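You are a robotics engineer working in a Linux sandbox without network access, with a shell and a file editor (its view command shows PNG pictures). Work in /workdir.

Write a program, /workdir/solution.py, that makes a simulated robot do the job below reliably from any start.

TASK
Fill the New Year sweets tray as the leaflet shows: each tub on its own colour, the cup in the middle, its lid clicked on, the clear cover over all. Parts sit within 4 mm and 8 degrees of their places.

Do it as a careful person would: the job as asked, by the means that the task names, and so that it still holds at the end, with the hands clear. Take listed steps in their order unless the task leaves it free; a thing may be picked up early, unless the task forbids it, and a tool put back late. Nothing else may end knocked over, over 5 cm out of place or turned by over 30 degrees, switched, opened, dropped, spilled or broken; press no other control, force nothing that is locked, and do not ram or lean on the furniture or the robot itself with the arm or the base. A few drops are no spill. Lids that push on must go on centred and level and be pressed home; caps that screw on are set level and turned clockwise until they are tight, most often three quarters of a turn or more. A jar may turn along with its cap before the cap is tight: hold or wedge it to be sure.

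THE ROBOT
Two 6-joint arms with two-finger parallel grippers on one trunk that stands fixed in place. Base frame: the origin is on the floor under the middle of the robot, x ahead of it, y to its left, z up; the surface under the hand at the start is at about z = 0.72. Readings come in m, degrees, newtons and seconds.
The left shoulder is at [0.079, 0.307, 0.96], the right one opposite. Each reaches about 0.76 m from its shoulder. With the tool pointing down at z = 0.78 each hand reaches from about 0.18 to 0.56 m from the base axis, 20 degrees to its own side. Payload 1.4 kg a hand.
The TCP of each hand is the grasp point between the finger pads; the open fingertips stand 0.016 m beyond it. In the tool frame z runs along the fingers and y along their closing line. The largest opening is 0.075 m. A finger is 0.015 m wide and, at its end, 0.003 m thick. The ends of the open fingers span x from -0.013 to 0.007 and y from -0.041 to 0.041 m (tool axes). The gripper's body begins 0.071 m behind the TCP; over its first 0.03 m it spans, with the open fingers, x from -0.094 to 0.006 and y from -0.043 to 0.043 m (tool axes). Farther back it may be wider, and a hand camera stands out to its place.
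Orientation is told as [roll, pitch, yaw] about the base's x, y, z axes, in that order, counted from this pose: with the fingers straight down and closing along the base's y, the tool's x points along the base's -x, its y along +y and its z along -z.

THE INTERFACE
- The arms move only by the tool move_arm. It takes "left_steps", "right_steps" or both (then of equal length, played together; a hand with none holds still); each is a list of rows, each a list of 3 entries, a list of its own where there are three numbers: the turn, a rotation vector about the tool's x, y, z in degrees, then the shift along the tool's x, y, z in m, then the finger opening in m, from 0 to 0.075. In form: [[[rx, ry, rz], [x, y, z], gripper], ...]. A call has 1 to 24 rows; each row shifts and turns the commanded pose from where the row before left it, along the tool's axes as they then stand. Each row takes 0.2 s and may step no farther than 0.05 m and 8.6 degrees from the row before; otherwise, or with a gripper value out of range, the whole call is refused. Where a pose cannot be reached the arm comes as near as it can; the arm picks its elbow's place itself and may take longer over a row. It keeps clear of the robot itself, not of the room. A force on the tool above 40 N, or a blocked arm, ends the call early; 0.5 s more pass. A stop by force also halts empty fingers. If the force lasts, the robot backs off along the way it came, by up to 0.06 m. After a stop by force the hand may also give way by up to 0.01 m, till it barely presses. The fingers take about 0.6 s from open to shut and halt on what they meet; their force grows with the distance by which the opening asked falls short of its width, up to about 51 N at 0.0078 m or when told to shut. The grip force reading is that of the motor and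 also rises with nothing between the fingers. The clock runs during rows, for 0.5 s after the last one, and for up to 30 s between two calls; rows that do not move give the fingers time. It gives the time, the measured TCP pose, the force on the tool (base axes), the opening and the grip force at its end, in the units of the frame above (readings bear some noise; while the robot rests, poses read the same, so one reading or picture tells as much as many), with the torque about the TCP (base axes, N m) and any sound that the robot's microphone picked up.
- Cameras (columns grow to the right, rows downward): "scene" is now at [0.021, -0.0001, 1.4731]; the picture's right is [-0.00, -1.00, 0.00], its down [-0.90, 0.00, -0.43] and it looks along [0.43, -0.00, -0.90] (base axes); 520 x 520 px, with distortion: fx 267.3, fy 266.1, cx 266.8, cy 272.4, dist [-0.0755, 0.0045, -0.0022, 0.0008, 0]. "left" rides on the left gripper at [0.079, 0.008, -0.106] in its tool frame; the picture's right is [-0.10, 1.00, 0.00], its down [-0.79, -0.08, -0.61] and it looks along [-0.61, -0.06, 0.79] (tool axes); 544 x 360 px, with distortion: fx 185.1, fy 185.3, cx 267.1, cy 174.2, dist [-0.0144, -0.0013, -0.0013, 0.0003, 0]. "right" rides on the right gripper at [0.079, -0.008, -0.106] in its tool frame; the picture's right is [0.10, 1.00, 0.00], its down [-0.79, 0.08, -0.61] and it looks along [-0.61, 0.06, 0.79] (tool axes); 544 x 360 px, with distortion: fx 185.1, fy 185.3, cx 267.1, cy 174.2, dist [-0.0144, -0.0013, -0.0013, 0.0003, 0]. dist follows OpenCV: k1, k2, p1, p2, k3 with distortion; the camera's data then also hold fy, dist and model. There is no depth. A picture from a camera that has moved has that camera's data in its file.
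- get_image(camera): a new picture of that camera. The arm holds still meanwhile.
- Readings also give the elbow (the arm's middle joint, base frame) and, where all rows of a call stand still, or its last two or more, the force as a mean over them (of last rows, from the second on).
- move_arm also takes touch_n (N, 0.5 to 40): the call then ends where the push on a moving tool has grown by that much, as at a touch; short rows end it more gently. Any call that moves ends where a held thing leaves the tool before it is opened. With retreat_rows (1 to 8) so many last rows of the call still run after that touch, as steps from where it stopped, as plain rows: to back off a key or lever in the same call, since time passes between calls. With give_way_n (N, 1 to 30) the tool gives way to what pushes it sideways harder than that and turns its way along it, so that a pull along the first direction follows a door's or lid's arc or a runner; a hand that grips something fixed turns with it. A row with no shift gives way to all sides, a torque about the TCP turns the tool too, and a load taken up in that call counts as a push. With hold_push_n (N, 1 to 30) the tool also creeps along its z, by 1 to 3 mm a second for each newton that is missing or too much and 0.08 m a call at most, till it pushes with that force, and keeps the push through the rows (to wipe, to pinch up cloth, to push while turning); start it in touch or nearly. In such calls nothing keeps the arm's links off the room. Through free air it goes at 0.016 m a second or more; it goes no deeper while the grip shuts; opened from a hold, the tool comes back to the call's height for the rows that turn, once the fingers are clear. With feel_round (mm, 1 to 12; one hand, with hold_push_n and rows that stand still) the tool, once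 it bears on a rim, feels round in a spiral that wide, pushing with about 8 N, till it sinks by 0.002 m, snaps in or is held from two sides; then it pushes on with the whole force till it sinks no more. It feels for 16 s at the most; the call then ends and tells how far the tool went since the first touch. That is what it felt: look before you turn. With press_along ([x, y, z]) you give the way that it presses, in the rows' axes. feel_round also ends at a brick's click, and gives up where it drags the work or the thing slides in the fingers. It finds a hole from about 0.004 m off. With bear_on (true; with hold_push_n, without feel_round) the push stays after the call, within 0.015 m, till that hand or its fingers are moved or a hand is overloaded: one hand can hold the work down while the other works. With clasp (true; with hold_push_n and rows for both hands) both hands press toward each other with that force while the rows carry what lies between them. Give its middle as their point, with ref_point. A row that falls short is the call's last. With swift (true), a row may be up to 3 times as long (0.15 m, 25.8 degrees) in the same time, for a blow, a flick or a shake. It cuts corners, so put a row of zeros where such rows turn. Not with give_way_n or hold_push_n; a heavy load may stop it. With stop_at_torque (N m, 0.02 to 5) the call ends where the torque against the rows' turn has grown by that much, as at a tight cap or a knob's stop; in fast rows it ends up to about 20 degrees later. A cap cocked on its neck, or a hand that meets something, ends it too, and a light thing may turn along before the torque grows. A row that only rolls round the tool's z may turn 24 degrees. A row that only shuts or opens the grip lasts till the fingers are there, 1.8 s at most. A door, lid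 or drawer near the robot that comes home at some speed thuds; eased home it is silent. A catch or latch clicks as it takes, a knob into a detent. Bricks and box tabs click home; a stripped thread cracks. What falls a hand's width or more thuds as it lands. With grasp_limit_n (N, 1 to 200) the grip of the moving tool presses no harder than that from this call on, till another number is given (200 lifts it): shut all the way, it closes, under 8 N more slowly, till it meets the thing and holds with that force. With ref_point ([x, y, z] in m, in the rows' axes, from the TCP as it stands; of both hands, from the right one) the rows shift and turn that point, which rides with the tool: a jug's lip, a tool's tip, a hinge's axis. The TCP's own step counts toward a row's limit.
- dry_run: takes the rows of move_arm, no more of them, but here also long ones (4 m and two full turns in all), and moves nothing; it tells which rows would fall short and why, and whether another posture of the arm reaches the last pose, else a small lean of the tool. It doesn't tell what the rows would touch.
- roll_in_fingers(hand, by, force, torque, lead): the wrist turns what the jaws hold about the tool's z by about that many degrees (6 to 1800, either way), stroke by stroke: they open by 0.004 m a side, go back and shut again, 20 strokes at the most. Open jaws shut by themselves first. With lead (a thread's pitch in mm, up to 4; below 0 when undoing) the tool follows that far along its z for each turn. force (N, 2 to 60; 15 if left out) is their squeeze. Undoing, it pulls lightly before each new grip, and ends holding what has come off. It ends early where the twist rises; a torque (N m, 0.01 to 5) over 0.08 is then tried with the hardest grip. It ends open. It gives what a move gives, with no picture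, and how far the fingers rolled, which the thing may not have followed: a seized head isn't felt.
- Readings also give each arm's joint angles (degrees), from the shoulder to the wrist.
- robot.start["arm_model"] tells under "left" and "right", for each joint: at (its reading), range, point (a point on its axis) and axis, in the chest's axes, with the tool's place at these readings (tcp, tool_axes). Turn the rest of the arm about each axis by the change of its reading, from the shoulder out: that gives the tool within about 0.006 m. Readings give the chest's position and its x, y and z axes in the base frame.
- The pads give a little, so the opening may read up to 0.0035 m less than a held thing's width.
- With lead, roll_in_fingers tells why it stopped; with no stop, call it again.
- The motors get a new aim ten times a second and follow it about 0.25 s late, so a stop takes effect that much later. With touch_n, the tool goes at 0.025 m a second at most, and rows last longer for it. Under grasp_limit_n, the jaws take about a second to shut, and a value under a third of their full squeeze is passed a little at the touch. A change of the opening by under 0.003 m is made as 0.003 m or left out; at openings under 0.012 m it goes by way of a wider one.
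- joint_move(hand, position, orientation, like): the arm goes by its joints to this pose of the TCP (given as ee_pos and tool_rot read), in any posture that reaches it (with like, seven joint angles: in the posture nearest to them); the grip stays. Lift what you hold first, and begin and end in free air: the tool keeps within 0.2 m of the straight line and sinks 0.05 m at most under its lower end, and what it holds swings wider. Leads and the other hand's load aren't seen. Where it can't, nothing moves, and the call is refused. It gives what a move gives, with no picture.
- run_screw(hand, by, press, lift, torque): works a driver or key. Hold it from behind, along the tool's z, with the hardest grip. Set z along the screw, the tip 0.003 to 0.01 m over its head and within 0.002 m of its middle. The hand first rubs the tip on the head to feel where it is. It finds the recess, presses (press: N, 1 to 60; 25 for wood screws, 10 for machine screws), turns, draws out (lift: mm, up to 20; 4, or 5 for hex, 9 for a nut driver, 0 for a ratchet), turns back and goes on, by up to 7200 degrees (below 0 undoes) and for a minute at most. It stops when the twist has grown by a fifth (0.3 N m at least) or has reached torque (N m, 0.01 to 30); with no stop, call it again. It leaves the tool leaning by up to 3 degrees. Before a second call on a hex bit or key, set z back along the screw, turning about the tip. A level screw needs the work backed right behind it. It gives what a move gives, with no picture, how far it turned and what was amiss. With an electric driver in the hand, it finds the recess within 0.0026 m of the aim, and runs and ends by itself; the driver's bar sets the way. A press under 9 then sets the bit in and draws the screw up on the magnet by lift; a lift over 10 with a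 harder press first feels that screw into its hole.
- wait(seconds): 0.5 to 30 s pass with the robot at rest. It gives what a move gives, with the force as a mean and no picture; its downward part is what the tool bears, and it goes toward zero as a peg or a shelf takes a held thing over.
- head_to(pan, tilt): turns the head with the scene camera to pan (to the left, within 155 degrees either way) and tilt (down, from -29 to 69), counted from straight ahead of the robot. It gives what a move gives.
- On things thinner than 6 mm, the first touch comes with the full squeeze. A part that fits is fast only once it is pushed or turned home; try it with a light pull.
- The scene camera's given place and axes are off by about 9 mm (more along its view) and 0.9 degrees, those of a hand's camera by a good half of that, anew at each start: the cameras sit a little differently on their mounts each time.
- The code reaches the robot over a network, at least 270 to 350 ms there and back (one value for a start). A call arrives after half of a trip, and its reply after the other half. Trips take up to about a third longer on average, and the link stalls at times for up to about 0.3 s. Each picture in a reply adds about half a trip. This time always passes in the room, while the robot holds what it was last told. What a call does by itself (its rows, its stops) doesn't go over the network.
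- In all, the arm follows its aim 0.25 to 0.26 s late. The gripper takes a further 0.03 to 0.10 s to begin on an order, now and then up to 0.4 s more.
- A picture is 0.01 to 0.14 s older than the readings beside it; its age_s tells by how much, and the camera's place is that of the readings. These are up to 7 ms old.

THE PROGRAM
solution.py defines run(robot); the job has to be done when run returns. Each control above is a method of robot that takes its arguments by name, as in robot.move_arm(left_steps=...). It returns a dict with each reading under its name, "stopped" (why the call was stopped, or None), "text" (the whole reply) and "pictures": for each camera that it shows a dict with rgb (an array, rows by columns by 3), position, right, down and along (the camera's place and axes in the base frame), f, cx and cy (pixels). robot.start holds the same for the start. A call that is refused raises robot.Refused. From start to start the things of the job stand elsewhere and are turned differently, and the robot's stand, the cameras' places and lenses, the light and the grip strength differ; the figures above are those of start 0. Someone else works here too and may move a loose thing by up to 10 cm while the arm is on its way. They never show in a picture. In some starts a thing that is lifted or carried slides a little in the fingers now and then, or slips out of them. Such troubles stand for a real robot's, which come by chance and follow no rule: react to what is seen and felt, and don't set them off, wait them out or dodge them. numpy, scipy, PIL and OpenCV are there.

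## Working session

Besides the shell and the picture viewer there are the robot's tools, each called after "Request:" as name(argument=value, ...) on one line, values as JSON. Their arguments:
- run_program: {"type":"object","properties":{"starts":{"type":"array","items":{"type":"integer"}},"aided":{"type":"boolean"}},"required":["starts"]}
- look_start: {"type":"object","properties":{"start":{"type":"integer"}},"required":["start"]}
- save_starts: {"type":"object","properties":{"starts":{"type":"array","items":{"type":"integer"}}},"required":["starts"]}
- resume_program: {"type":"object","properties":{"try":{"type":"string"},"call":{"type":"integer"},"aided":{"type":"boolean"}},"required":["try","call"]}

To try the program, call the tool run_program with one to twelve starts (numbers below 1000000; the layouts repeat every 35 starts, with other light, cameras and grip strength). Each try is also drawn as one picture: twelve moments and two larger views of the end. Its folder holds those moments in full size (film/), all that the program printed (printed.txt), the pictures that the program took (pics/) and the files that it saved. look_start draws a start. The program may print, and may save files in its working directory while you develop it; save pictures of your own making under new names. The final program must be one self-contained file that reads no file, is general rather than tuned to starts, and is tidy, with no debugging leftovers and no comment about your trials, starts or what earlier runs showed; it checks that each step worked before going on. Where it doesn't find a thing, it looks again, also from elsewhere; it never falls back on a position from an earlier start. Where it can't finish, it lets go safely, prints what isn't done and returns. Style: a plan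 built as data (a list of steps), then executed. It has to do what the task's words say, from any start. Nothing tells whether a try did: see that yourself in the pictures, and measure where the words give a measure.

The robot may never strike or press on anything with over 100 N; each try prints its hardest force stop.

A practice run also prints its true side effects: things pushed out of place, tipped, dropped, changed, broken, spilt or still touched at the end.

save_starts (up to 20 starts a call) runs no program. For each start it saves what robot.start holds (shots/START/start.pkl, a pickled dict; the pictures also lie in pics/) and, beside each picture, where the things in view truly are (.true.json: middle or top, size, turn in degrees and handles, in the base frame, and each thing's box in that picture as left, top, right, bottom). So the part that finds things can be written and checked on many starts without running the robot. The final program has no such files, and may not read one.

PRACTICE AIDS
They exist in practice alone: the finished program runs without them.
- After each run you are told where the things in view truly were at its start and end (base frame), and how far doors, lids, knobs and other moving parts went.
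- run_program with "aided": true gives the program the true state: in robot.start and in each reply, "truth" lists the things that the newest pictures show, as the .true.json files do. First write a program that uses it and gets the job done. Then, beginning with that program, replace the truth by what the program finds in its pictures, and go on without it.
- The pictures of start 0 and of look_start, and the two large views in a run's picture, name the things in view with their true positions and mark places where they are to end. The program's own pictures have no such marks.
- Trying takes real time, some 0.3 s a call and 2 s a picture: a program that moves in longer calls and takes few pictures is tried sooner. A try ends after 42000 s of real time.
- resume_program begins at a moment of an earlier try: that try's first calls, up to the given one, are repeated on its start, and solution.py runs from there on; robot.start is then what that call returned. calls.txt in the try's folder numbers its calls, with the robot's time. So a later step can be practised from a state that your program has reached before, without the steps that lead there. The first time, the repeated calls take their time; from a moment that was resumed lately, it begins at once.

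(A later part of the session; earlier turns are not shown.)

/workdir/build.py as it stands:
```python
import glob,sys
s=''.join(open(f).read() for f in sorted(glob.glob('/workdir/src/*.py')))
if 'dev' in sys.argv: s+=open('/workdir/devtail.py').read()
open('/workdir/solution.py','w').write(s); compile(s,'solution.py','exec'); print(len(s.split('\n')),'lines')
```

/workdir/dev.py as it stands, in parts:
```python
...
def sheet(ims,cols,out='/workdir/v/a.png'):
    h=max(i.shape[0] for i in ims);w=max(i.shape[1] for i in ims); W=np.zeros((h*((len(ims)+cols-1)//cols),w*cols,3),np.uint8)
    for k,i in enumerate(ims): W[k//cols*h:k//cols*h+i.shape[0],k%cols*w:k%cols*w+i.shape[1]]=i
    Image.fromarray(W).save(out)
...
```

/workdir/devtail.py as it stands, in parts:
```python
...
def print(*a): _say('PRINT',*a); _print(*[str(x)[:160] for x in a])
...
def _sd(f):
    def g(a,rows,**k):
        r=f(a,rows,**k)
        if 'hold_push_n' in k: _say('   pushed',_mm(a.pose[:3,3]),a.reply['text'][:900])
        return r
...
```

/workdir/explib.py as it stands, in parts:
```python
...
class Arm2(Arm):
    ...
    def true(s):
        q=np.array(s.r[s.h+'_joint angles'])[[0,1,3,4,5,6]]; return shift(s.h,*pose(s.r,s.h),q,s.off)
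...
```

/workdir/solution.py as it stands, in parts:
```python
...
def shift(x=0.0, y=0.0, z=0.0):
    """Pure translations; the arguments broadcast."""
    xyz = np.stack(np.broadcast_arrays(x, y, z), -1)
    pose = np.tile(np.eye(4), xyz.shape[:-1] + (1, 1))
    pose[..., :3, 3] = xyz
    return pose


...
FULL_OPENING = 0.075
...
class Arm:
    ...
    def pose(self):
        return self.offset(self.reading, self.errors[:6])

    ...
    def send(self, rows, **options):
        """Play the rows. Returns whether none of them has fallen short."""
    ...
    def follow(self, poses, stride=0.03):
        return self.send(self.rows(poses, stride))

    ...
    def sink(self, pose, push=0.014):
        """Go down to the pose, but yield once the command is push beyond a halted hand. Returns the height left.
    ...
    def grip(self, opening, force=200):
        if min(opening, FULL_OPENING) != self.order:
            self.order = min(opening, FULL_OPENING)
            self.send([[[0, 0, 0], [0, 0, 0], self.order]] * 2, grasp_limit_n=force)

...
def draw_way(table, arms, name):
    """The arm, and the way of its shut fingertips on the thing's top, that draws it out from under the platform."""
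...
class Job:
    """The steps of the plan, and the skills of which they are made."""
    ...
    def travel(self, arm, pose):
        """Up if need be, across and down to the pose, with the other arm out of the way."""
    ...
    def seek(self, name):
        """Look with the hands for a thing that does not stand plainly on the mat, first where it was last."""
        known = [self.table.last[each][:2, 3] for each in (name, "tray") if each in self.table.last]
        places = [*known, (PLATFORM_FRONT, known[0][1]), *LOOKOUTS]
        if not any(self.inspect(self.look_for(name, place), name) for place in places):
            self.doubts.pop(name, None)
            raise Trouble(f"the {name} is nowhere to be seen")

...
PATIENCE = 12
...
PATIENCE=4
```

```bash
cd /workdir && ls shots/0 shots/0/pics 2>/dev/null; python - <<'EOF'
import json,glob
rows=[]
for s in range(35):
    fs=glob.glob(f'/workdir/shots/{s}/**/*scene*.true.json',recursive=True)
    if not fs: print(s,'none'); continue
    t=json.load(open(fs[0]))
    things=t if isinstance(t,list) else t.get('things',t)
    out=[]
    for x in things:
        c=x.get('centre') or x.get('middle')
        if c and c[0]<0.29 and any(k in x['name'] for k in ('tub','seed cup','lid','cover')): out.append(f"{x['name'].split()[-1] if 'tub' not in x['name'] else 'tub'}({c[0]:.2f},{c[1]:.2f})")
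    print(s,' '.join(out))
EOF
```

```text
shots/0:
pics
start.pkl

shots/0/pics:
000_left.json
000_left.png
000_left.true.json
000_right.json
000_right.png
000_right.true.json
000_scene.json
000_scene.png
000_scene.true.json
0 tub(0.23,-0.16) cup(0.25,-0.07)
1 tub(0.26,-0.19) tub(0.25,-0.08)
2 tub(0.26,-0.03)
3 tub(0.29,-0.05) cup(0.25,0.17) lid(0.25,0.08)
4 tub(0.24,0.11) tub(0.24,-0.02)
5 
6 tub(0.25,0.11)
7 tub(0.28,-0.07) tub(0.22,-0.22)
8 
9 
10 tub(0.27,-0.07)
11 tub(0.24,-0.03) cup(0.23,0.09)
12 tub(0.22,-0.17) tub(0.28,0.02) tub(0.26,0.13)
13 
14 tub(0.24,-0.17) tub(0.28,-0.05)
15 tub(0.25,0.01) cup(0.27,0.25) lid(0.29,0.13)
16 
17 tub(0.22,0.04)
18 tub(0.26,-0.18) cup(0.26,0.14)
19 tub(0.21,0.09)
20 
21 tub(0.26,-0.30) cup(0.28,-0.09) lid(0.27,0.04)
22 
23 cup(0.28,-0.04)
24 tub(0.29,-0.05) tub(0.23,-0.18)
25 tub(0.27,0.05) cup(0.28,-0.13)
26 tub(0.27,-0.10) tub(0.24,0.02) cup(0.29,0.14)
27 tub(0.26,-0.15)
28 
29 
30 tub(0.23,-0.28) tub(0.25,0.10)
31 tub(0.27,-0.17) tub(0.28,-0.06) cup(0.25,0.06)
32 tub(0.28,0.01) cup(0.23,0.20)
33 
34 tub(0.21,-0.32)
```

```bash
cd /workdir && cat > shove.py <<'EOF'
_SHOVED=set(); _GOAL=0.152
def _shove(j,n):
    _SHOVED.add(n); t=j.table; j.seek(n); here=t.poses[n]; dx=here[0,3]-_GOAL
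    t.poses[n]=shift(-dx)@here
    try: arm,way=draw_way(t,list(j.arms.values()),n)
    finally: t.poses[n]=here
    a=shift(dx)@way[0]; arm.grip(0); j.travel(arm,shift(z=0.025)@a)
    arm.sink(shift(z=a[2,3]-arm.pose[2,3]-0.008)@arm.pose,push=0.008)
    arm.send(arm.rows([shift(-dx)@arm.pose],0.006),hold_push_n=4,press_along=(-arm.pose[2,:3]).tolist())
    arm.follow([shift(z=0.02)@arm.pose]); arm.follow([shift(0.04,0,0.03)@arm.pose]); arm.grip(FULL_OPENING); j.bungled.clear()
Job.shove=_shove
_isd=Job.is_done
Job.is_done=lambda j,a,n: n in _SHOVED if a=='shove' else _isd(j,a,n)
PLAN=[("calibrate","tray"),("shove","cup"),("place","cup"),("shove","lid"),("place","lid"),("click","lid")]; PATIENCE=4
EOF
sed -i "s/a.reply\['text'\]\[:900\]/a.reply[a.hand+'_contact_force']/" devtail.py
python build.py dev && cat shove.py >> solution.py
```

```text
1726 lines
```

Request:
run_program(starts=[3,21], aided=true)

```text
start 3: the program ran to its end; ended at 1005 s after 321 calls; force stops 0; side effects: none; picture: runs/032_start3/film.png
truly, at the start (base frame, m): lacquer sweets tray middle [0.469, 0.094, 0.729], turned -93.0 degrees; candied kumquat tub middle [0.397, -0.212, 0.737], turned 9.0 degrees; coconut ribbon tub middle [0.286, -0.05, 0.737], turned -157.0 degrees; pumpkin seed tub middle [0.481, -0.079, 0.737], turned -3.0 degrees; candied ginger tub middle [0.376, -0.069, 0.737], turned 3.0 degrees; candied tamarind tub middle [0.559, -0.085, 0.737], turned 10.0 degrees; lotus seed tub middle [0.508, -0.202, 0.737], turned 88.0 degrees; melon seed cup middle [0.254, 0.174, 0.743], turned 79.0 degrees; clear tray cover middle [0.464, 0.328, 0.759], turned -91.0 degrees; gold cup lid middle [0.253, 0.081, 0.725], turned -53.0 degrees; small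 coffee glass middle [0.387, -0.41, 0.759], turned -90.0 degrees; small coffee glass middle [0.475, -0.415, 0.759], turned -90.0 degrees; blue phin cup middle [0.44, -0.33, 0.75], turned -90.0 degrees; coffee serving board middle [0.415, -0.62, 0.729], turned -90.0 degrees; red phin cup middle [0.535, -0.515, 0.75], turned -90.0 degrees; small coffee glass middle [0.563, -0.42, 0.759], turned -90.0 degrees
truly, at the end (base frame, m): lacquer sweets tray middle [0.469, 0.094, 0.729], turned -93.0 degrees; candied kumquat tub middle [0.397, -0.212, 0.737], turned 9.0 degrees; coconut ribbon tub middle [0.286, -0.05, 0.737], turned -157.0 degrees; pumpkin seed tub middle [0.481, -0.079, 0.737], turned -3.0 degrees; candied ginger tub middle [0.376, -0.069, 0.737], turned 3.0 degrees; candied tamarind tub middle [0.559, -0.085, 0.737], turned 10.0 degrees; lotus seed tub middle [0.508, -0.202, 0.737], turned 88.0 degrees; clear tray cover middle [0.464, 0.328, 0.759], turned -91.0 degrees; gold cup lid middle [0.253, 0.081, 0.725], turned -53.0 degrees; small coffee glass middle [0.387, -0.41, 0.759], turned -90.0 degrees; coffee serving board middle [0.415, -0.62, 0.729], turned -90.0 degrees; small coffee glass middle [0.475, -0.415, 0.759], turned -90.0 degrees; blue phin cup middle [0.44, -0.33, 0.75], turned -90.0 degrees; red phin cup middle [0.535, -0.515, 0.75], turned -90.0 degrees; mailer leaflet middle [0.517, 0.655, 0.853], turned 90.0 degrees; small coffee glass middle [0.563, -0.42, 0.759], turned -90.0 degrees
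place cup: the cup is nowhere to be seen
place cup: the cup is nowhere to be seen
place cup: the cup is not where it was seen
place cup: the cup is not where it was seen
not done: place cup
not done: shove lid
not done: place lid
not done: click lid

start 21: the program ran to its end; ended at 1105 s after 370 calls; force stops 0; side effects: order leaflet was pushed out of place; order leaflet is still touched; picture: runs/032_start21/film.png
truly, at the start (base frame, m): lacquer sweets tray middle [0.451, -0.072, 0.729], turned -90.0 degrees; candied kumquat tub middle [0.259, -0.302, 0.737], turned 84.0 degrees; coconut ribbon tub middle [0.325, -0.464, 0.737], turned -32.0 degrees; pumpkin seed tub middle [0.41, -0.232, 0.737], turned 61.0 degrees; candied ginger tub middle [0.561, -0.374, 0.737], turned 178.0 degrees; candied tamarind tub middle [0.55, -0.253, 0.737], turned 3.0 degrees; lotus seed tub middle [0.446, -0.375, 0.737], turned 167.0 degrees; melon seed cup middle [0.283, -0.087, 0.743], turned -3.0 degrees; clear tray cover middle [0.427, 0.157, 0.759], turned -90.0 degrees; gold cup lid middle [0.271, 0.038, 0.725], turned -179.0 degrees; blue phin cup middle [0.44, -0.48, 0.75], turned -90.0 degrees; small coffee glass middle [0.387, -0.56, 0.759], turned -90.0 degrees; gold phin lid middle [0.545, -0.48, 0.737], turned -90.0 degrees; small coffee glass middle [0.475, -0.565, 0.759], turned -90.0 degrees
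truly, at the end (base frame, m): lacquer sweets tray middle [0.451, -0.072, 0.729], turned -90.0 degrees; candied kumquat tub middle [0.259, -0.302, 0.737], turned 84.0 degrees; coconut ribbon tub middle [0.325, -0.464, 0.737], turned -32.0 degrees; pumpkin seed tub middle [0.41, -0.232, 0.737], turned 61.0 degrees; candied ginger tub middle [0.561, -0.374, 0.737], turned 178.0 degrees; candied tamarind tub middle [0.55, -0.253, 0.737], turned 3.0 degrees; lotus seed tub middle [0.446, -0.375, 0.737], turned 167.0 degrees; melon seed cup middle [0.189, -0.109, 0.748], turned 87.0 degrees; clear tray cover middle [0.427, 0.157, 0.759], turned -90.0 degrees; gold cup lid middle [0.271, 0.038, 0.725], turned -179.0 degrees; mailer leaflet middle [0.242, 0.604, 0.884], turned 44.0 degrees; small coffee glass middle [0.387, -0.56, 0.759], turned -90.0 degrees; blue phin cup middle [0.44, -0.48, 0.75], turned -90.0 degrees; small coffee glass middle [0.475, -0.565, 0.759], turned -90.0 degrees; gold phin lid middle [0.545, -0.48, 0.737], turned -90.0 degrees; small coffee glass middle [0.563, -0.57, 0.759], turned -90.0 degrees
place cup: no hand reaches the cup under the platform
place cup: the cup is nowhere to be seen
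place cup: the cup is nowhere to be seen
place cup: the cup is nowhere to be seen
not done: place cup
not done: shove lid
not done: place lid
not done: click lid
```

```bash
cd /workdir && sed -n '/head /,$p' runs/032_start21/log.txt | grep -v "discover .* tub\|discover cover\|discover lid" | cut -c1-190 | head -60
```

```text
[76] head [5.6, -5.7, -2.9, 0.1, 2.4, 3.1] {'green tub': np.float64(30.0), 'pink tub': np.float64(330.0), 'orange tub': np.float64(270.0), 'white tub': np.float64(210.0), 'brown tub': np.flo
[77]  discover cup err [-9.5, -8.8, 0.1] yaw 0.0 tilt 0.1/0 true [0.283, -0.087, 0.743] -3.0
[77] == survey t None cpu 47 seated 0 missing []
[82]  look_for cup [273.6, -95.8]
[82]  measure cup True 0.99 err [-11.9, -8.0, 0.7] yaw 0.0 tilt 0.1/0 true [0.283, -0.087, 0.743] -3.0 
[83]    shut 0.0 44.1
[100]    sink [-0.5, -2.0, 7.3, -1.0, 0.7, 0.2] [0.6, 0.0, 3.5]
[101]    pushed [170.8, -113.8, 783.4] [3.3, -0.2, 7.1]
[112]  discover cup None
[112] == survey t None cpu 51 seated 0 missing ['cup']
[116]  look_for cup [271.0, -95.0]
[116]  measure cup False 0.11 err [108.1, 9.0, 0.7] yaw 0.0 tilt 0.1/0 true [0.163, -0.104, 0.743] -4.0 
[116]  discover cup err [-13.6, -5.9, -0.6] yaw 0.0 tilt 10.2/0 true [0.163, -0.104, 0.743] -4.0
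[116]  measure cup True 0.91 err [-13.9, -6.5, -3.3] yaw 0.0 tilt 9.2/0 true [0.163, -0.104, 0.743] -4.0 
[116] draw_out err [-13.9, -6.5, -3.3] yaw 0.0 tilt 9.2/0 true [0.163, -0.104, 0.743] -4.0
[116] PRINT place cup: no hand reaches the cup under the platform
[121]  discover cup None
[121] == survey t None cpu 57 seated 0 missing ['cup']
[125]  look_for cup [148.1, -114.0]
[125]  measure cup True 0.98 err [-13.7, -3.2, 0.7] yaw 0.0 tilt 1.6/0 true [0.163, -0.104, 0.743] -4.0 
[125] draw_out err [-13.7, -3.2, 0.7] yaw 0.0 tilt 1.6/0 true [0.163, -0.104, 0.743] -4.0
[126]    shut 0.0 42.8
[143]    sink [0.1, -3.1, 7.1, -1.0, 0.4, -0.2] [-0.5, 1.3, 4.1]
[144]    pushed [258.2, -105.2, 744.2] [-4.9, 3.4, 2.6]
[151]  look_for cup [246.7, -107.3]
[151]  measure cup False 0.0 err [58.4, 1.8, -4.3] yaw 0.0 tilt 1.6/90 true [0.189, -0.109, 0.748] 87.0 
[151]  discover cup err [157.4, -10.8, 16.3] yaw 0.0 tilt 35.9/90 true [0.189, -0.109, 0.748] 87.0
[151]  measure cup False 0.5 err [58.4, 1.8, -4.3] yaw 0.0 tilt 1.6/90 true [0.189, -0.109, 0.748] 87.0 
[156]  look_for cup [442.0, -89.4]
[156]  measure cup False 0.0 err [58.4, 1.8, -4.3] yaw 0.0 tilt 1.6/90 true [0.189, -0.109, 0.748] 87.0 
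[156]  discover cup err [230.1, 37.1, 5.5] yaw 0.0 tilt 1.8/90 true [0.189, -0.109, 0.748] 87.0
[156]  measure cup False 0.54 err [58.4, 1.8, -4.3] yaw 0.0 tilt 1.6/90 true [0.189, -0.109, 0.748] 87.0 
[165]  look_for cup [168.0, -107.3]
[165]  measure cup False 0.09 err [58.4, 1.8, -4.3] yaw 0.0 tilt 1.6/90 true [0.189, -0.109, 0.748] 87.0 
[165]  discover cup None
[168]  look_for cup [300.0, -100.0]
[168]  measure cup False 0.0 err [58.4, 1.8, -4.3] yaw 0.0 tilt 1.6/90 true [0.189, -0.109, 0.748] 87.0 
[168]  discover cup err [224.4, -1.3, 10.3] yaw 0.0 tilt 1.8/90 true [0.189, -0.109, 0.748] 87.0
[168]  measure cup False 0.56 err [58.4, 1.8, -4.3] yaw 0.0 tilt 1.6/90 true [0.189, -0.109, 0.748] 87.0 
[172]  look_for cup [300.0, 100.0]
[172]  measure cup False 0.0 err [58.4, 1.8, -4.3] yaw 0.0 tilt 1.6/90 true [0.189, -0.109, 0.748] 87.0 
[172]  discover cup None
[175]  look_for cup [300.0, -300.0]
[175]  measure cup False 0.17 err [58.4, 1.8, -4.3] yaw 0.0 tilt 1.6/90 true [0.189, -0.109, 0.748] 87.0 
[175]  discover cup None
[181]  look_for cup [300.0, 300.0]
[181]  measure cup False 0.0 err [58.4, 1.8, -4.3] yaw 0.0 tilt 1.6/90 true [0.189, -0.109, 0.748] 87.0 
[181]  discover cup None
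[188]  look_for cup [480.0, -100.0]
[188]  measure cup False 0.0 err [58.4, 1.8, -4.3] yaw 0.0 tilt 1.6/90 true [0.189, -0.109, 0.748] 87.0 
[188]  discover cup err [245.0, 30.6, 4.4] yaw 0.0 tilt 8.3/90 true [0.189, -0.109, 0.748] 87.0
[188]  measure cup False 0.49 err [58.4, 1.8, -4.3] yaw 0.0 tilt 1.6/90 true [0.189, -0.109, 0.748] 87.0 
[191]  look_for cup [480.0, 100.0]
[191]  measure cup False 0.0 err [58.4, 1.8, -4.3] yaw 0.0 tilt 1.6/90 true [0.189, -0.109, 0.748] 87.0 
[191]  discover cup None
[195]  look_for cup [480.0, -300.0]
[195]  measure cup False 0.0 err [58.4, 1.8, -4.3] yaw 0.0 tilt 1.6/90 true [0.189, -0.109, 0.748] 87.0 
[195]  discover cup err [236.6, -11.0, 3.8] yaw 0.0 tilt 5.0/90 true [0.189, -0.109, 0.748] 87.0
[195]  measure cup False 0.49 err [58.4, 1.8, -4.3] yaw 0.0 tilt 1.6/90 true [0.189, -0.109, 0.748] 87.0 
[205]  look_for cup [480.0, 300.0]
```

```bash
cd /workdir && sed -n '/head /,$p' runs/032_start3/log.txt | grep -v "discover .* tub\|discover cover\|discover lid" | cut -c1-190 | head -36
```

```text
[65] head [-16.9, -10.1, -5.1, -0.6, 0.8, 1.6] {'green tub': np.float64(30.0), 'pink tub': np.float64(330.0), 'orange tub': np.float64(270.0), 'white tub': np.float64(210.0), 'brown tub': np
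[66]  discover cup err [0.7, -1.0, 0.2] yaw 0.0 tilt 0.1/0 true [0.254, 0.174, 0.743] 79.0
[66] == survey t None cpu 36 seated 0 missing []
[69]  look_for cup [254.7, 173.0]
[69]  measure cup True 0.94 err [-2.9, -3.0, 0.7] yaw 0.0 tilt 0.1/0 true [0.254, 0.174, 0.743] 79.0 
[70]    shut 0.0 44.4
[80]    sink [-0.6, 0.6, 8.6, 0.3, 0.5, -0.1] [-0.5, -0.1, 5.6]
[81]    pushed [161.6, 180.6, 785.6] [5.2, -0.2, 8.8]
[82]    !! {'left hand out of reach, approached as far as the arm can': "row 1 (row 1: the arm would meet the robot's body; short by 0.017 m and 0.0 degrees)"}
[90]  discover cup None
[90] == survey t None cpu 39 seated 0 missing ['cup']
[93]  look_for cup [251.1, 171.0]
[93]  measure cup False 0.0 err [96.1, -13.0, 0.7] yaw 0.0 tilt 0.1/0 true [0.155, 0.184, 0.743] 78.0 
[93]  discover cup None
[96]  look_for cup [466.9, 87.6]
[96]  measure cup False 0.0 err [96.1, -13.0, 0.7] yaw 0.0 tilt 0.1/0 true [0.155, 0.184, 0.743] 78.0 
[96]  discover cup None
[105]  look_for cup [168.0, 171.0]
[105]  measure cup False 0.0 err [96.1, -13.0, 0.7] yaw 0.0 tilt 0.1/0 true [0.155, 0.184, 0.743] 78.0 
[105]  discover cup None
[108]  look_for cup [300.0, -100.0]
[108]  measure cup False 0.17 err [96.1, -13.0, 0.7] yaw 0.0 tilt 0.1/0 true [0.155, 0.184, 0.743] 78.0 
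[108]  discover cup None
[112]  look_for cup [300.0, 100.0]
[112]  measure cup False 0.0 err [96.1, -13.0, 0.7] yaw 0.0 tilt 0.1/0 true [0.155, 0.184, 0.743] 78.0 
[112]  discover cup None
[116]  look_for cup [300.0, -300.0]
[116]  measure cup False 0.0 err [96.1, -13.0, 0.7] yaw 0.0 tilt 0.1/0 true [0.155, 0.184, 0.743] 78.0 
[116]  discover cup None
[124]  look_for cup [300.0, 300.0]
[124]  measure cup False 0.0 err [96.1, -13.0, 0.7] yaw 0.0 tilt 0.1/0 true [0.155, 0.184, 0.743] 78.0 
[124]  discover cup None
[131]  look_for cup [480.0, -100.0]
[131]  measure cup False 0.0 err [96.1, -13.0, 0.7] yaw 0.0 tilt 0.1/0 true [0.155, 0.184, 0.743] 78.0 
[131]  discover cup None
[135]  look_for cup [480.0, 100.0]
```

View /workdir/runs/032_start21/film.png

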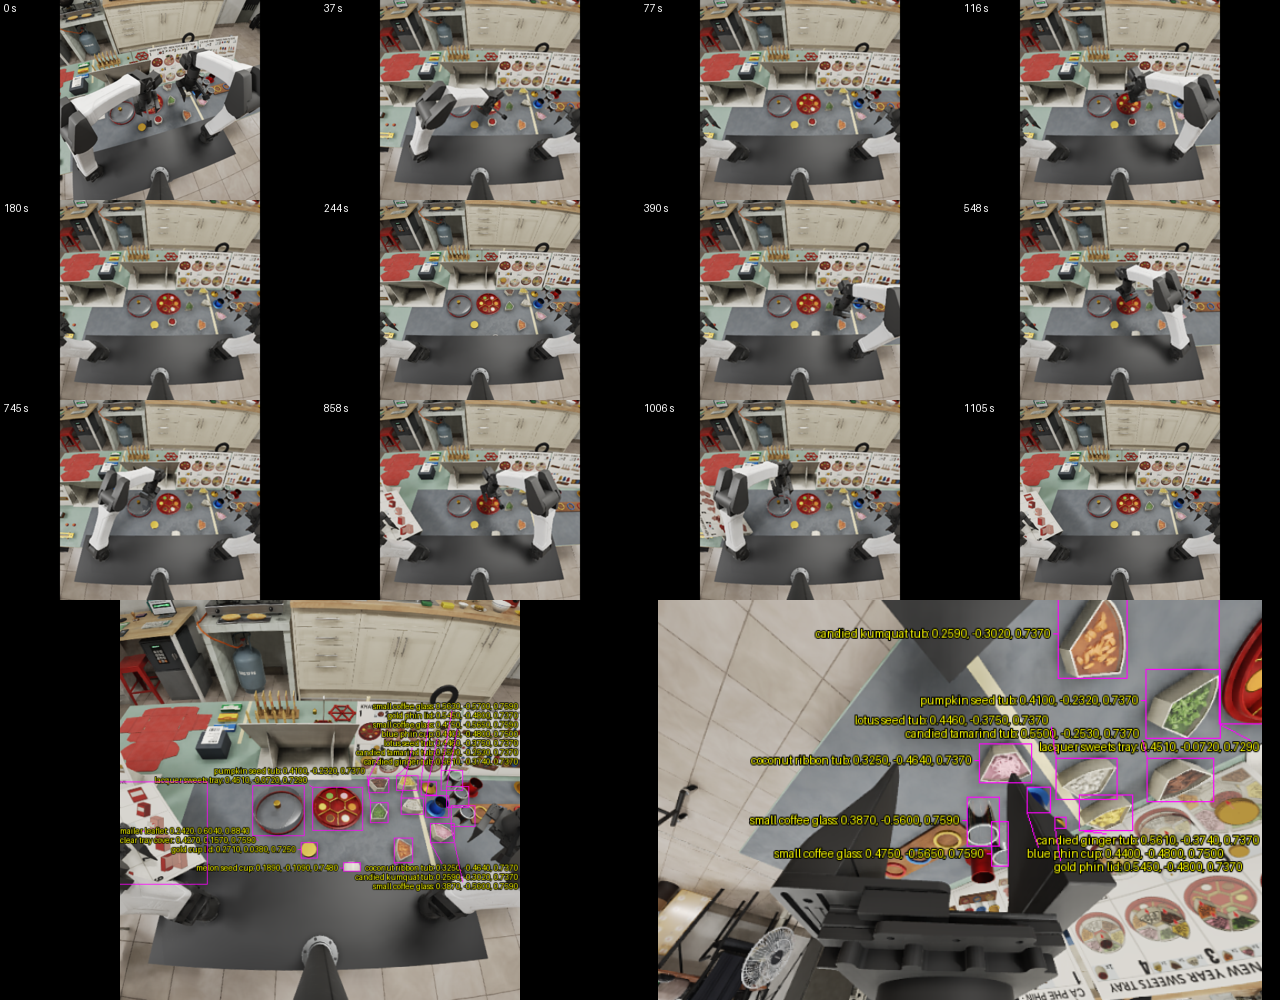

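```bash
cd /workdir && cat runs/030_start0/printed.txt | cut -c1-200 | head -40; tail -25 runs/030_start0/solution.py | cut -c1-220; cat t70.py; cat dev.py
```

```text
                getattr(job, step[0])(step[1])
        except (Trouble, robot.Refused, LookupError, ValueError) as trouble:
            print(f"{' '.join(step)}: {trouble}")
        attempts[step] += 1
    for step in PLAN:
        if not job.is_done(*step):
            print("not done:", *step)


def run(robot):
    arm=Arm(robot,'right')
    for op in (0.0,0.075):
      arm.grip(op)
      for y in (-0.37,-0.28,-0.1):
        for yaw in (-30,0,30):
            line=[]
            for lean in (-10,-25,-35,-45,-55):
                xs=span(0.10,0.24,0.01)[::-1]
                P=shift(xs,y,0.754)@turn('z',yaw-90)@fingers_at(lean,0.002)
                rows=arm.rows([shift(0.08,0,0.05)@P[0],*P],1,180)
                r=robot.dry_run(right_steps=rows)
                k=[(a,b) for a,b in r.items() if 'fall short' in a]
                st=strain('right',P)
                line.append(f"{lean}: {str(k[0][1])[:150] if k else 'ok'} | strain ok to {xs[np.isfinite(st)].min() if np.isfinite(st).any() else -1:.2f}")
            open('probe.txt','a').write(f'op {op} y {y} yaw {yaw}\n   '+'\n   '.join(line)+'\n')
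from dev import *
from kin import truth
import types
np.set_printoptions(precision=3)
DIR={'green tub':30,'yellow tub':90,'brown tub':150,'white tub':-150,'orange tub':-90,'pink tub':-30}
xs=[]
for s in range(35):
    tr=truth(s); P=true_poses(tr.values() if isinstance(tr,dict) else tr); xs+=[(round(p[0,3],3),n,s) for n,p in P.items()]
print(sorted(xs)[:12])
r=np.random.default_rng(0); X=np.array([x[0] for x in xs if x[1]!='tray'])[:,None]+r.uniform(.05,.1,2000)*np.cos(r.uniform(0,6.283,2000))
print([(t,round((X<t).mean()*100,2)) for t in (.205,.193,.18,.165,.15,.138)])
tr=truth(34); arms=[types.SimpleNamespace(refuses=lambda p:False,hand=h,pose=standing(0.17,0.47*SIDE[h],0.93,50*SIDE[h])@DOWN) for h in SIDE]
for y in (-.37,-.3,-.2,-.1,0,.13,.25):
    T=Table(); T.poses={'tray':true_poses(tr.values() if isinstance(tr,dict) else tr)['tray']}; T.directions=DIR
    T.room[:]=np.minimum(T.poses['tray'][0,3]+0.14-CELLS[...,0],CELLS[...,0]-.178); T.room[-1]=1
    a,t=lookout(T,arms,np.array([.168,y,.766]),[]); print(y,a.hand,t[:3,3],attitude(a.hand,t).round(),'cam',carried(t,CAMERA).mean(0))
    for n in ('orange tub','cup','lid'):
        T.poses[n]=standing(.16,y,TABLE,24)
        try: a,w=draw_way(T,arms,n); print('    ',n,a.hand,w[0,:3,3],w[-1,:3,3],attitude(a.hand,w[0]).round(),tool_costs(T,a.hand,w,0.,[n]).round())
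        except Trouble as e: print('    ',e)
        del T.poses[n]
    for x in ():
        o=[]
        for yaw in range(0,360,45):
            T.poses['orange tub']=standing(x,y,TABLE,yaw)
            try: m=next_move(T,arms,'orange tub',[]); o.append(f'{m.kind[:2]}{m.cost:.0f}')
            except Trouble: o.append('--')
        print('     x',x,*o)
import glob, json, pickle
for f in sorted(glob.glob('/workdir/src/*.py')): exec(compile(open(f).read(),f,'exec'))
from PIL import Image
NAMES={'pumpkin seed tub':'green tub','coconut ribbon tub':'pink tub','candied kumquat tub':'orange tub','lotus seed tub':'white tub','candied tamarind tub':'brown tub','candied ginger tub':'yellow tub','melon seed cup':'cup','gold cup lid':'lid','clear tray cover':'cover','lacquer sweets tray':'tray'}
def shape_of(n): return {'cup':CUP,'lid':LID,'cover':COVER,'tray':TRAY}.get(n,TUB)
def true_poses(things):
    return {NAMES[t['name']]:standing(t['centre'][0],t['centre'][1],t['centre'][2]-shape_of(NAMES[t['name']]).height/2,t['yaw']+(90 if 'lacq' in t['name'] else 0)) for t in things if t['name'] in NAMES}
def overlay(view,items,k=3,blockers=(),crop=None):
    im=cv2.resize(view.picture['rgb'],None,fx=k,fy=k,interpolation=cv2.INTER_CUBIC); al=[]
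    for shape,pose in items:
        for e in shape.edges(carried(inverse(pose),view.eye[None])[0]):
            P=carried(pose,e.points); s=view.shows(P,blockers)
            for u,ok in zip(view.pixels(P),s):
                if np.abs(u).max()<2000: cv2.circle(im,tuple(int(a) for a in np.round((u+.5)*k-.5)),1,(0,255,255) if ok else (255,0,255),-1); al.append(u)
    if crop:
        c=(np.clip(np.min(al,0),0,None)+np.clip(np.max(al,0),None,im.shape[1::-1]))/2*k; im=np.array(Image.fromarray(im).crop((int(c[0])-crop,int(c[1])-crop,int(c[0])+crop,int(c[1])+crop)))
    return im
def sheet(ims,cols,out='/workdir/v/a.png'):
    h=max(i.shape[0] for i in ims);w=max(i.shape[1] for i in ims); W=np.zeros((h*((len(ims)+cols-1)//cols),w*cols,3),np.uint8)
    for k,i in enumerate(ims): W[k//cols*h:k//cols*h+i.shape[0],k%cols*w:k%cols*w+i.shape[1]]=i
    Image.fromarray(W).save(out)
np.set_printoptions(suppress=True,linewidth=200)
```

```bash
cd /workdir && python - <<'EOF'
import pickle
st,L=pickle.load(open('runs/032_start21/log.pkl','rb'))
last=None
for i,(n,k,r) in enumerate(L):
    for t in r.get('truth') or []:
        if 'leaflet' in t['name']:
            s=(t['name'],t['centre'],t['yaw'],t.get('size'))
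            if 'mailer' in t['name'] and s!=last: print(i+1,n,s); last=s
EOF
grep -E "look_for|survey|!!" runs/032_start21/log.txt | cut -c1-150 | tail -42
```

```text
5 move_arm ('mailer leaflet', [0.516, 0.505, 0.853], 90.0, [0.42, 0.193, 0.265])
202 move_arm ('mailer leaflet', [0.515, 0.507, 0.853], 90.0, [0.42, 0.193, 0.265])
272 move_arm ('mailer leaflet', [0.506, 0.507, 0.853], 87.0, [0.42, 0.193, 0.265])
273 move_arm ('mailer leaflet', [0.494, 0.503, 0.853], 84.0, [0.42, 0.193, 0.265])
274 move_arm ('mailer leaflet', [0.483, 0.501, 0.853], 82.0, [0.42, 0.193, 0.265])
275 move_arm ('mailer leaflet', [0.478, 0.5, 0.853], 81.0, [0.42, 0.193, 0.265])
279 move_arm ('mailer leaflet', [0.256, 0.597, 0.883], 44.0, [0.42, 0.193, 0.265])
280 move_arm ('mailer leaflet', [0.248, 0.604, 0.884], 44.0, [0.42, 0.193, 0.265])
282 move_arm ('mailer leaflet', [0.249, 0.604, 0.884], 44.0, [0.42, 0.193, 0.265])
283 move_arm ('mailer leaflet', [0.249, 0.603, 0.884], 43.0, [0.42, 0.193, 0.265])
284 move_arm ('mailer leaflet', [0.248, 0.604, 0.884], 43.0, [0.42, 0.193, 0.265])
285 move_arm ('mailer leaflet', [0.248, 0.605, 0.884], 43.0, [0.42, 0.193, 0.265])
287 dry_run ('mailer leaflet', [0.247, 0.606, 0.884], 43.0, [0.42, 0.193, 0.265])
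288 move_arm ('mailer leaflet', [0.246, 0.607, 0.884], 43.0, [0.42, 0.193, 0.265])
290 dry_run ('mailer leaflet', [0.247, 0.607, 0.884], 43.0, [0.42, 0.193, 0.265])
291 move_arm ('mailer leaflet', [0.247, 0.606, 0.884], 43.0, [0.42, 0.193, 0.265])
294 dry_run ('mailer leaflet', [0.248, 0.606, 0.884], 43.0, [0.42, 0.193, 0.265])
295 move_arm ('mailer leaflet', [0.249, 0.606, 0.884], 43.0, [0.42, 0.193, 0.265])
299 move_arm ('mailer leaflet', [0.248, 0.607, 0.884], 43.0, [0.42, 0.193, 0.265])
301 dry_run ('mailer leaflet', [0.247, 0.608, 0.884], 43.0, [0.42, 0.193, 0.265])
309 move_arm ('mailer leaflet', [0.304, 0.548, 0.858], 41.0, [0.42, 0.193, 0.265])
310 move_arm ('mailer leaflet', [0.246, 0.615, 0.884], 43.0, [0.42, 0.193, 0.265])
311 move_arm ('mailer leaflet', [0.251, 0.61, 0.884], 43.0, [0.42, 0.193, 0.265])
312 move_arm ('mailer leaflet', [0.258, 0.602, 0.883], 43.0, [0.42, 0.193, 0.265])
313 move_arm ('mailer leaflet', [0.257, 0.603, 0.883], 42.0, [0.42, 0.193, 0.265])
314 move_arm ('mailer leaflet', [0.252, 0.608, 0.884], 42.0, [0.42, 0.193, 0.265])
315 move_arm ('mailer leaflet', [0.251, 0.61, 0.884], 42.0, [0.42, 0.193, 0.265])
316 move_arm ('mailer leaflet', [0.254, 0.606, 0.884], 42.0, [0.42, 0.193, 0.265])
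317 move_arm ('mailer leaflet', [0.254, 0.607, 0.884], 42.0, [0.42, 0.193, 0.265])
318 dry_run ('mailer leaflet', [0.254, 0.606, 0.884], 42.0, [0.42, 0.193, 0.265])
319 move_arm ('mailer leaflet', [0.253, 0.607, 0.884], 42.0, [0.42, 0.193, 0.265])
320 move_arm ('mailer leaflet', [0.253, 0.608, 0.884], 42.0, [0.42, 0.193, 0.265])
322 dry_run ('mailer leaflet', [0.252, 0.609, 0.884], 42.0, [0.42, 0.193, 0.265])
326 dry_run ('mailer leaflet', [0.251, 0.609, 0.884], 42.0, [0.42, 0.193, 0.265])
327 move_arm ('mailer leaflet', [0.31, 0.542, 0.853], 42.0, [0.42, 0.193, 0.265])
338 move_arm ('mailer leaflet', [0.304, 0.547, 0.858], 41.0, [0.42, 0.193, 0.265])
339 move_arm ('mailer leaflet', [0.298, 0.556, 0.864], 42.0, [0.42, 0.193, 0.265])
340 move_arm ('mailer leaflet', [0.242, 0.613, 0.886], 43.0, [0.42, 0.193, 0.265])
341 move_arm ('mailer leaflet', [0.245, 0.612, 0.884], 43.0, [0.42, 0.193, 0.265])
342 move_arm ('mailer leaflet', [0.253, 0.604, 0.884], 43.0, [0.42, 0.193, 0.265])
343 move_arm ('mailer leaflet', [0.255, 0.602, 0.883], 43.0, [0.42, 0.193, 0.265])
344 move_arm ('mailer leaflet', [0.253, 0.603, 0.884], 43.0, [0.42, 0.193, 0.265])
345 move_arm ('mailer leaflet', [0.25, 0.608, 0.884], 43.0, [0.42, 0.193, 0.265])
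346 move_arm ('mailer leaflet', [0.248, 0.61, 0.884], 43.0, [0.42, 0.193, 0.265])
347 dry_run ('mailer leaflet', [0.247, 0.611, 0.884], 43.0, [0.42, 0.193, 0.265])
350 move_arm ('mailer leaflet', [0.247, 0.612, 0.884], 43.0, [0.42, 0.193, 0.265])
352 dry_run ('mailer leaflet', [0.246, 0.613, 0.884], 43.0, [0.42, 0.193, 0.265])
354 move_arm ('mailer leaflet', [0.246, 0.614, 0.884], 43.0, [0.42, 0.193, 0.265])
357 move_arm ('mailer leaflet', [0.31, 0.542, 0.853], 41.0, [0.42, 0.193, 0.265])
361 move_arm ('mailer leaflet', [0.251, 0.597, 0.883], 44.0, [0.42, 0.193, 0.265])
362 move_arm ('mailer leaflet', [0.243, 0.602, 0.884], 44.0, [0.42, 0.193, 0.265])
363 move_arm ('mailer leaflet', [0.243, 0.603, 0.884], 44.0, [0.42, 0.193, 0.265])
364 move_arm ('mailer leaflet', [0.243, 0.602, 0.884], 44.0, [0.42, 0.193, 0.265])
366 move_arm ('mailer leaflet', [0.243, 0.603, 0.884], 44.0, [0.42, 0.193, 0.265])
367 move_arm ('mailer leaflet', [0.242, 0.603, 0.884], 44.0, [0.42, 0.193, 0.265])
368 move_arm ('mailer leaflet', [0.242, 0.604, 0.884], 44.0, [0.42, 0.193, 0.265])
[82]  look_for cup [273.6, -95.8]
[112] == survey t None cpu 51 seated 0 missing ['cup']
[116]  look_for cup [271.0, -95.0]
[121] == survey t None cpu 57 seated 0 missing ['cup']
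[125]  look_for cup [148.1, -114.0]
[151]  look_for cup [246.7, -107.3]
[156]  look_for cup [442.0, -89.4]
[165]  look_for cup [168.0, -107.3]
[168]  look_for cup [300.0, -100.0]
[172]  look_for cup [300.0, 100.0]
[175]  look_for cup [300.0, -300.0]
[181]  look_for cup [300.0, 300.0]
[188]  look_for cup [480.0, -100.0]
[191]  look_for cup [480.0, 100.0]
[195]  look_for cup [480.0, -300.0]
[205]  look_for cup [480.0, 300.0]
[210] == survey t None cpu 183 seated 0 missing ['cup']
[213]  look_for cup [246.7, -107.3]
[217]  look_for cup [442.0, -89.4]
[220]  look_for cup [168.0, -107.3]
[228]  look_for cup [300.0, -100.0]
[232]  look_for cup [300.0, 100.0]
[241]  look_for cup [300.0, -300.0]
[249]  look_for cup [300.0, 300.0]
[252]  look_for cup [480.0, -100.0]
[256]  look_for cup [480.0, 100.0]
[263]  look_for cup [480.0, -300.0]
[276]  look_for cup [480.0, 300.0]
[277]    !! {'left hand would fall short': 'row 7, 8, 9, 10, 11, 12, 13, 14, 15, 16, 17, 18, 19, 20 (row 7: joint 4 at its end (1 is at the shoulder);
[286] == survey t None cpu 343 seated 0 missing ['cup']
[289]  look_for cup [246.7, -107.3]
[293]  look_for cup [442.0, -89.4]
[297]  look_for cup [168.0, -107.3]
[300]  look_for cup [300.0, -100.0]
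[307]  look_for cup [300.0, 100.0]
[321]  look_for cup [300.0, -300.0]
[329]  look_for cup [300.0, 300.0]
[332]  look_for cup [480.0, -100.0]
[336]  look_for cup [480.0, 100.0]
[351]  look_for cup [480.0, -300.0]
[359]  look_for cup [480.0, 300.0]
[370] == survey t None cpu 504 seated 0 missing ['cup']
```

```bash
cd /workdir && ls runs/030_start0; python - <<'EOF'
import re
t=open('/workdir/runs/030_start0/probe.txt').read().split('op ')[1:]
for b in t:
    L=b.strip().split('\n'); o=[]
    for l in L[1:]:
        m=re.match(r'\s*(-\d+): (?:row (\d+)|ok)(.*)\| strain ok to (.*)',l)
        why='body' if 'body' in m[3] else 'j' if 'joint' in m[3] else '?'
        o.append(f"{m[1]}: first bad x={0.24-0.01*(int(m[2])-2):.2f}({why})" if m[2] else f'{m[1]}: ok')
    print(L[0],' | '.join(o))
EOF
```

```text
calls.txt
film.png
printed.txt
probe.txt
solution.py
0.0 y -0.37 yaw -30 -10: first bad x=0.17(body) | -25: first bad x=0.16(body) | -35: first bad x=0.15(body) | -45: first bad x=0.25(j) | -55: first bad x=0.25(j)
0.0 y -0.37 yaw 0 -10: first bad x=0.16(body) | -25: first bad x=0.15(body) | -35: first bad x=0.15(body) | -45: first bad x=0.25(j) | -55: first bad x=0.25(j)
0.0 y -0.37 yaw 30 -10: first bad x=0.17(body) | -25: first bad x=0.16(body) | -35: first bad x=0.15(body) | -45: first bad x=0.15(body) | -55: first bad x=0.16(body)
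0.0 y -0.28 yaw -30 -10: first bad x=0.17(body) | -25: first bad x=0.16(body) | -35: first bad x=0.15(body) | -45: first bad x=0.15(body) | -55: first bad x=0.25(j)
0.0 y -0.28 yaw 0 -10: first bad x=0.17(body) | -25: first bad x=0.15(body) | -35: first bad x=0.15(body) | -45: first bad x=0.25(j) | -55: first bad x=0.25(j)
0.0 y -0.28 yaw 30 -10: first bad x=0.17(body) | -25: first bad x=0.16(body) | -35: first bad x=0.15(body) | -45: first bad x=0.15(body) | -55: first bad x=0.25(j)
0.0 y -0.1 yaw -30 -10: first bad x=0.17(body) | -25: first bad x=0.16(body) | -35: first bad x=0.15(body) | -45: first bad x=0.15(body) | -55: first bad x=0.16(body)
0.0 y -0.1 yaw 0 -10: first bad x=0.16(body) | -25: first bad x=0.15(body) | -35: first bad x=0.15(body) | -45: first bad x=0.25(j) | -55: first bad x=0.25(j)
0.0 y -0.1 yaw 30 -10: first bad x=0.17(body) | -25: first bad x=0.16(body) | -35: first bad x=0.25(j) | -45: first bad x=0.25(j) | -55: first bad x=0.25(j)
0.075 y -0.37 yaw -30 -10: first bad x=0.18(body) | -25: first bad x=0.18(body) | -35: first bad x=0.17(body) | -45: first bad x=0.25(j) | -55: first bad x=0.25(j)
0.075 y -0.37 yaw 0 -10: first bad x=0.16(body) | -25: first bad x=0.15(body) | -35: first bad x=0.15(body) | -45: first bad x=0.25(j) | -55: first bad x=0.25(j)
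0.075 y -0.37 yaw 30 -10: first bad x=0.18(body) | -25: first bad x=0.18(body) | -35: first bad x=0.17(body) | -45: first bad x=0.17(body) | -55: first bad x=0.18(body)
0.075 y -0.28 yaw -30 -10: first bad x=0.18(body) | -25: first bad x=0.18(body) | -35: first bad x=0.17(body) | -45: first bad x=0.17(body) | -55: first bad x=0.25(j)
0.075 y -0.28 yaw 0 -10: first bad x=0.17(body) | -25: first bad x=0.15(body) | -35: first bad x=0.15(body) | -45: first bad x=0.25(j) | -55: first bad x=0.25(j)
0.075 y -0.28 yaw 30 -10: first bad x=0.18(body) | -25: first bad x=0.18(body) | -35: first bad x=0.17(body) | -45: first bad x=0.17(body) | -55: first bad x=0.25(j)
0.075 y -0.1 yaw -30 -10: first bad x=0.18(body) | -25: first bad x=0.18(body) | -35: first bad x=0.17(body) | -45: first bad x=0.17(body) | -55: first bad x=0.18(body)
0.075 y -0.1 yaw 0 -10: first bad x=0.16(body) | -25: first bad x=0.15(body) | -35: first bad x=0.15(body) | -45: first bad x=0.25(j) | -55: first bad x=0.25(j)
0.075 y -0.1 yaw 30 -10: first bad x=0.18(body) | -25: first bad x=0.18(body) | -35: first bad x=0.25(j) | -45: first bad x=0.25(j) | -55: first bad x=0.25(j)
```

```bash
cd /workdir && python - <<'EOF'
from dev import *
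ims=[]
for run,calls in (('032_start3',(93,105)),('032_start21',(116,125))):
    st,L=pickle.load(open(f'runs/{run}/log.pkl','rb'))
    for c in calls:
        n,k,r=L[c-1]; p=r['pictures'][k['camera']]; ims.append(p['rgb']); print(run,c,k,np.round(p['position'],3),np.round(p['along'],2))
sheet(ims,2)
EOF
```

```text
032_start3 93 {'camera': 'left'} [0.156 0.184 0.949] [ 0.61 -0.07 -0.79]
032_start3 105 {'camera': 'right'} [0.33  0.059 0.902] [-0.71  0.63 -0.3 ]
032_start21 116 {'camera': 'right'} [ 0.179 -0.044  0.957] [ 0.62 -0.15 -0.77]
032_start21 125 {'camera': 'right'} [ 0.179 -0.228  0.964] [ 0.03  0.76 -0.65]
```

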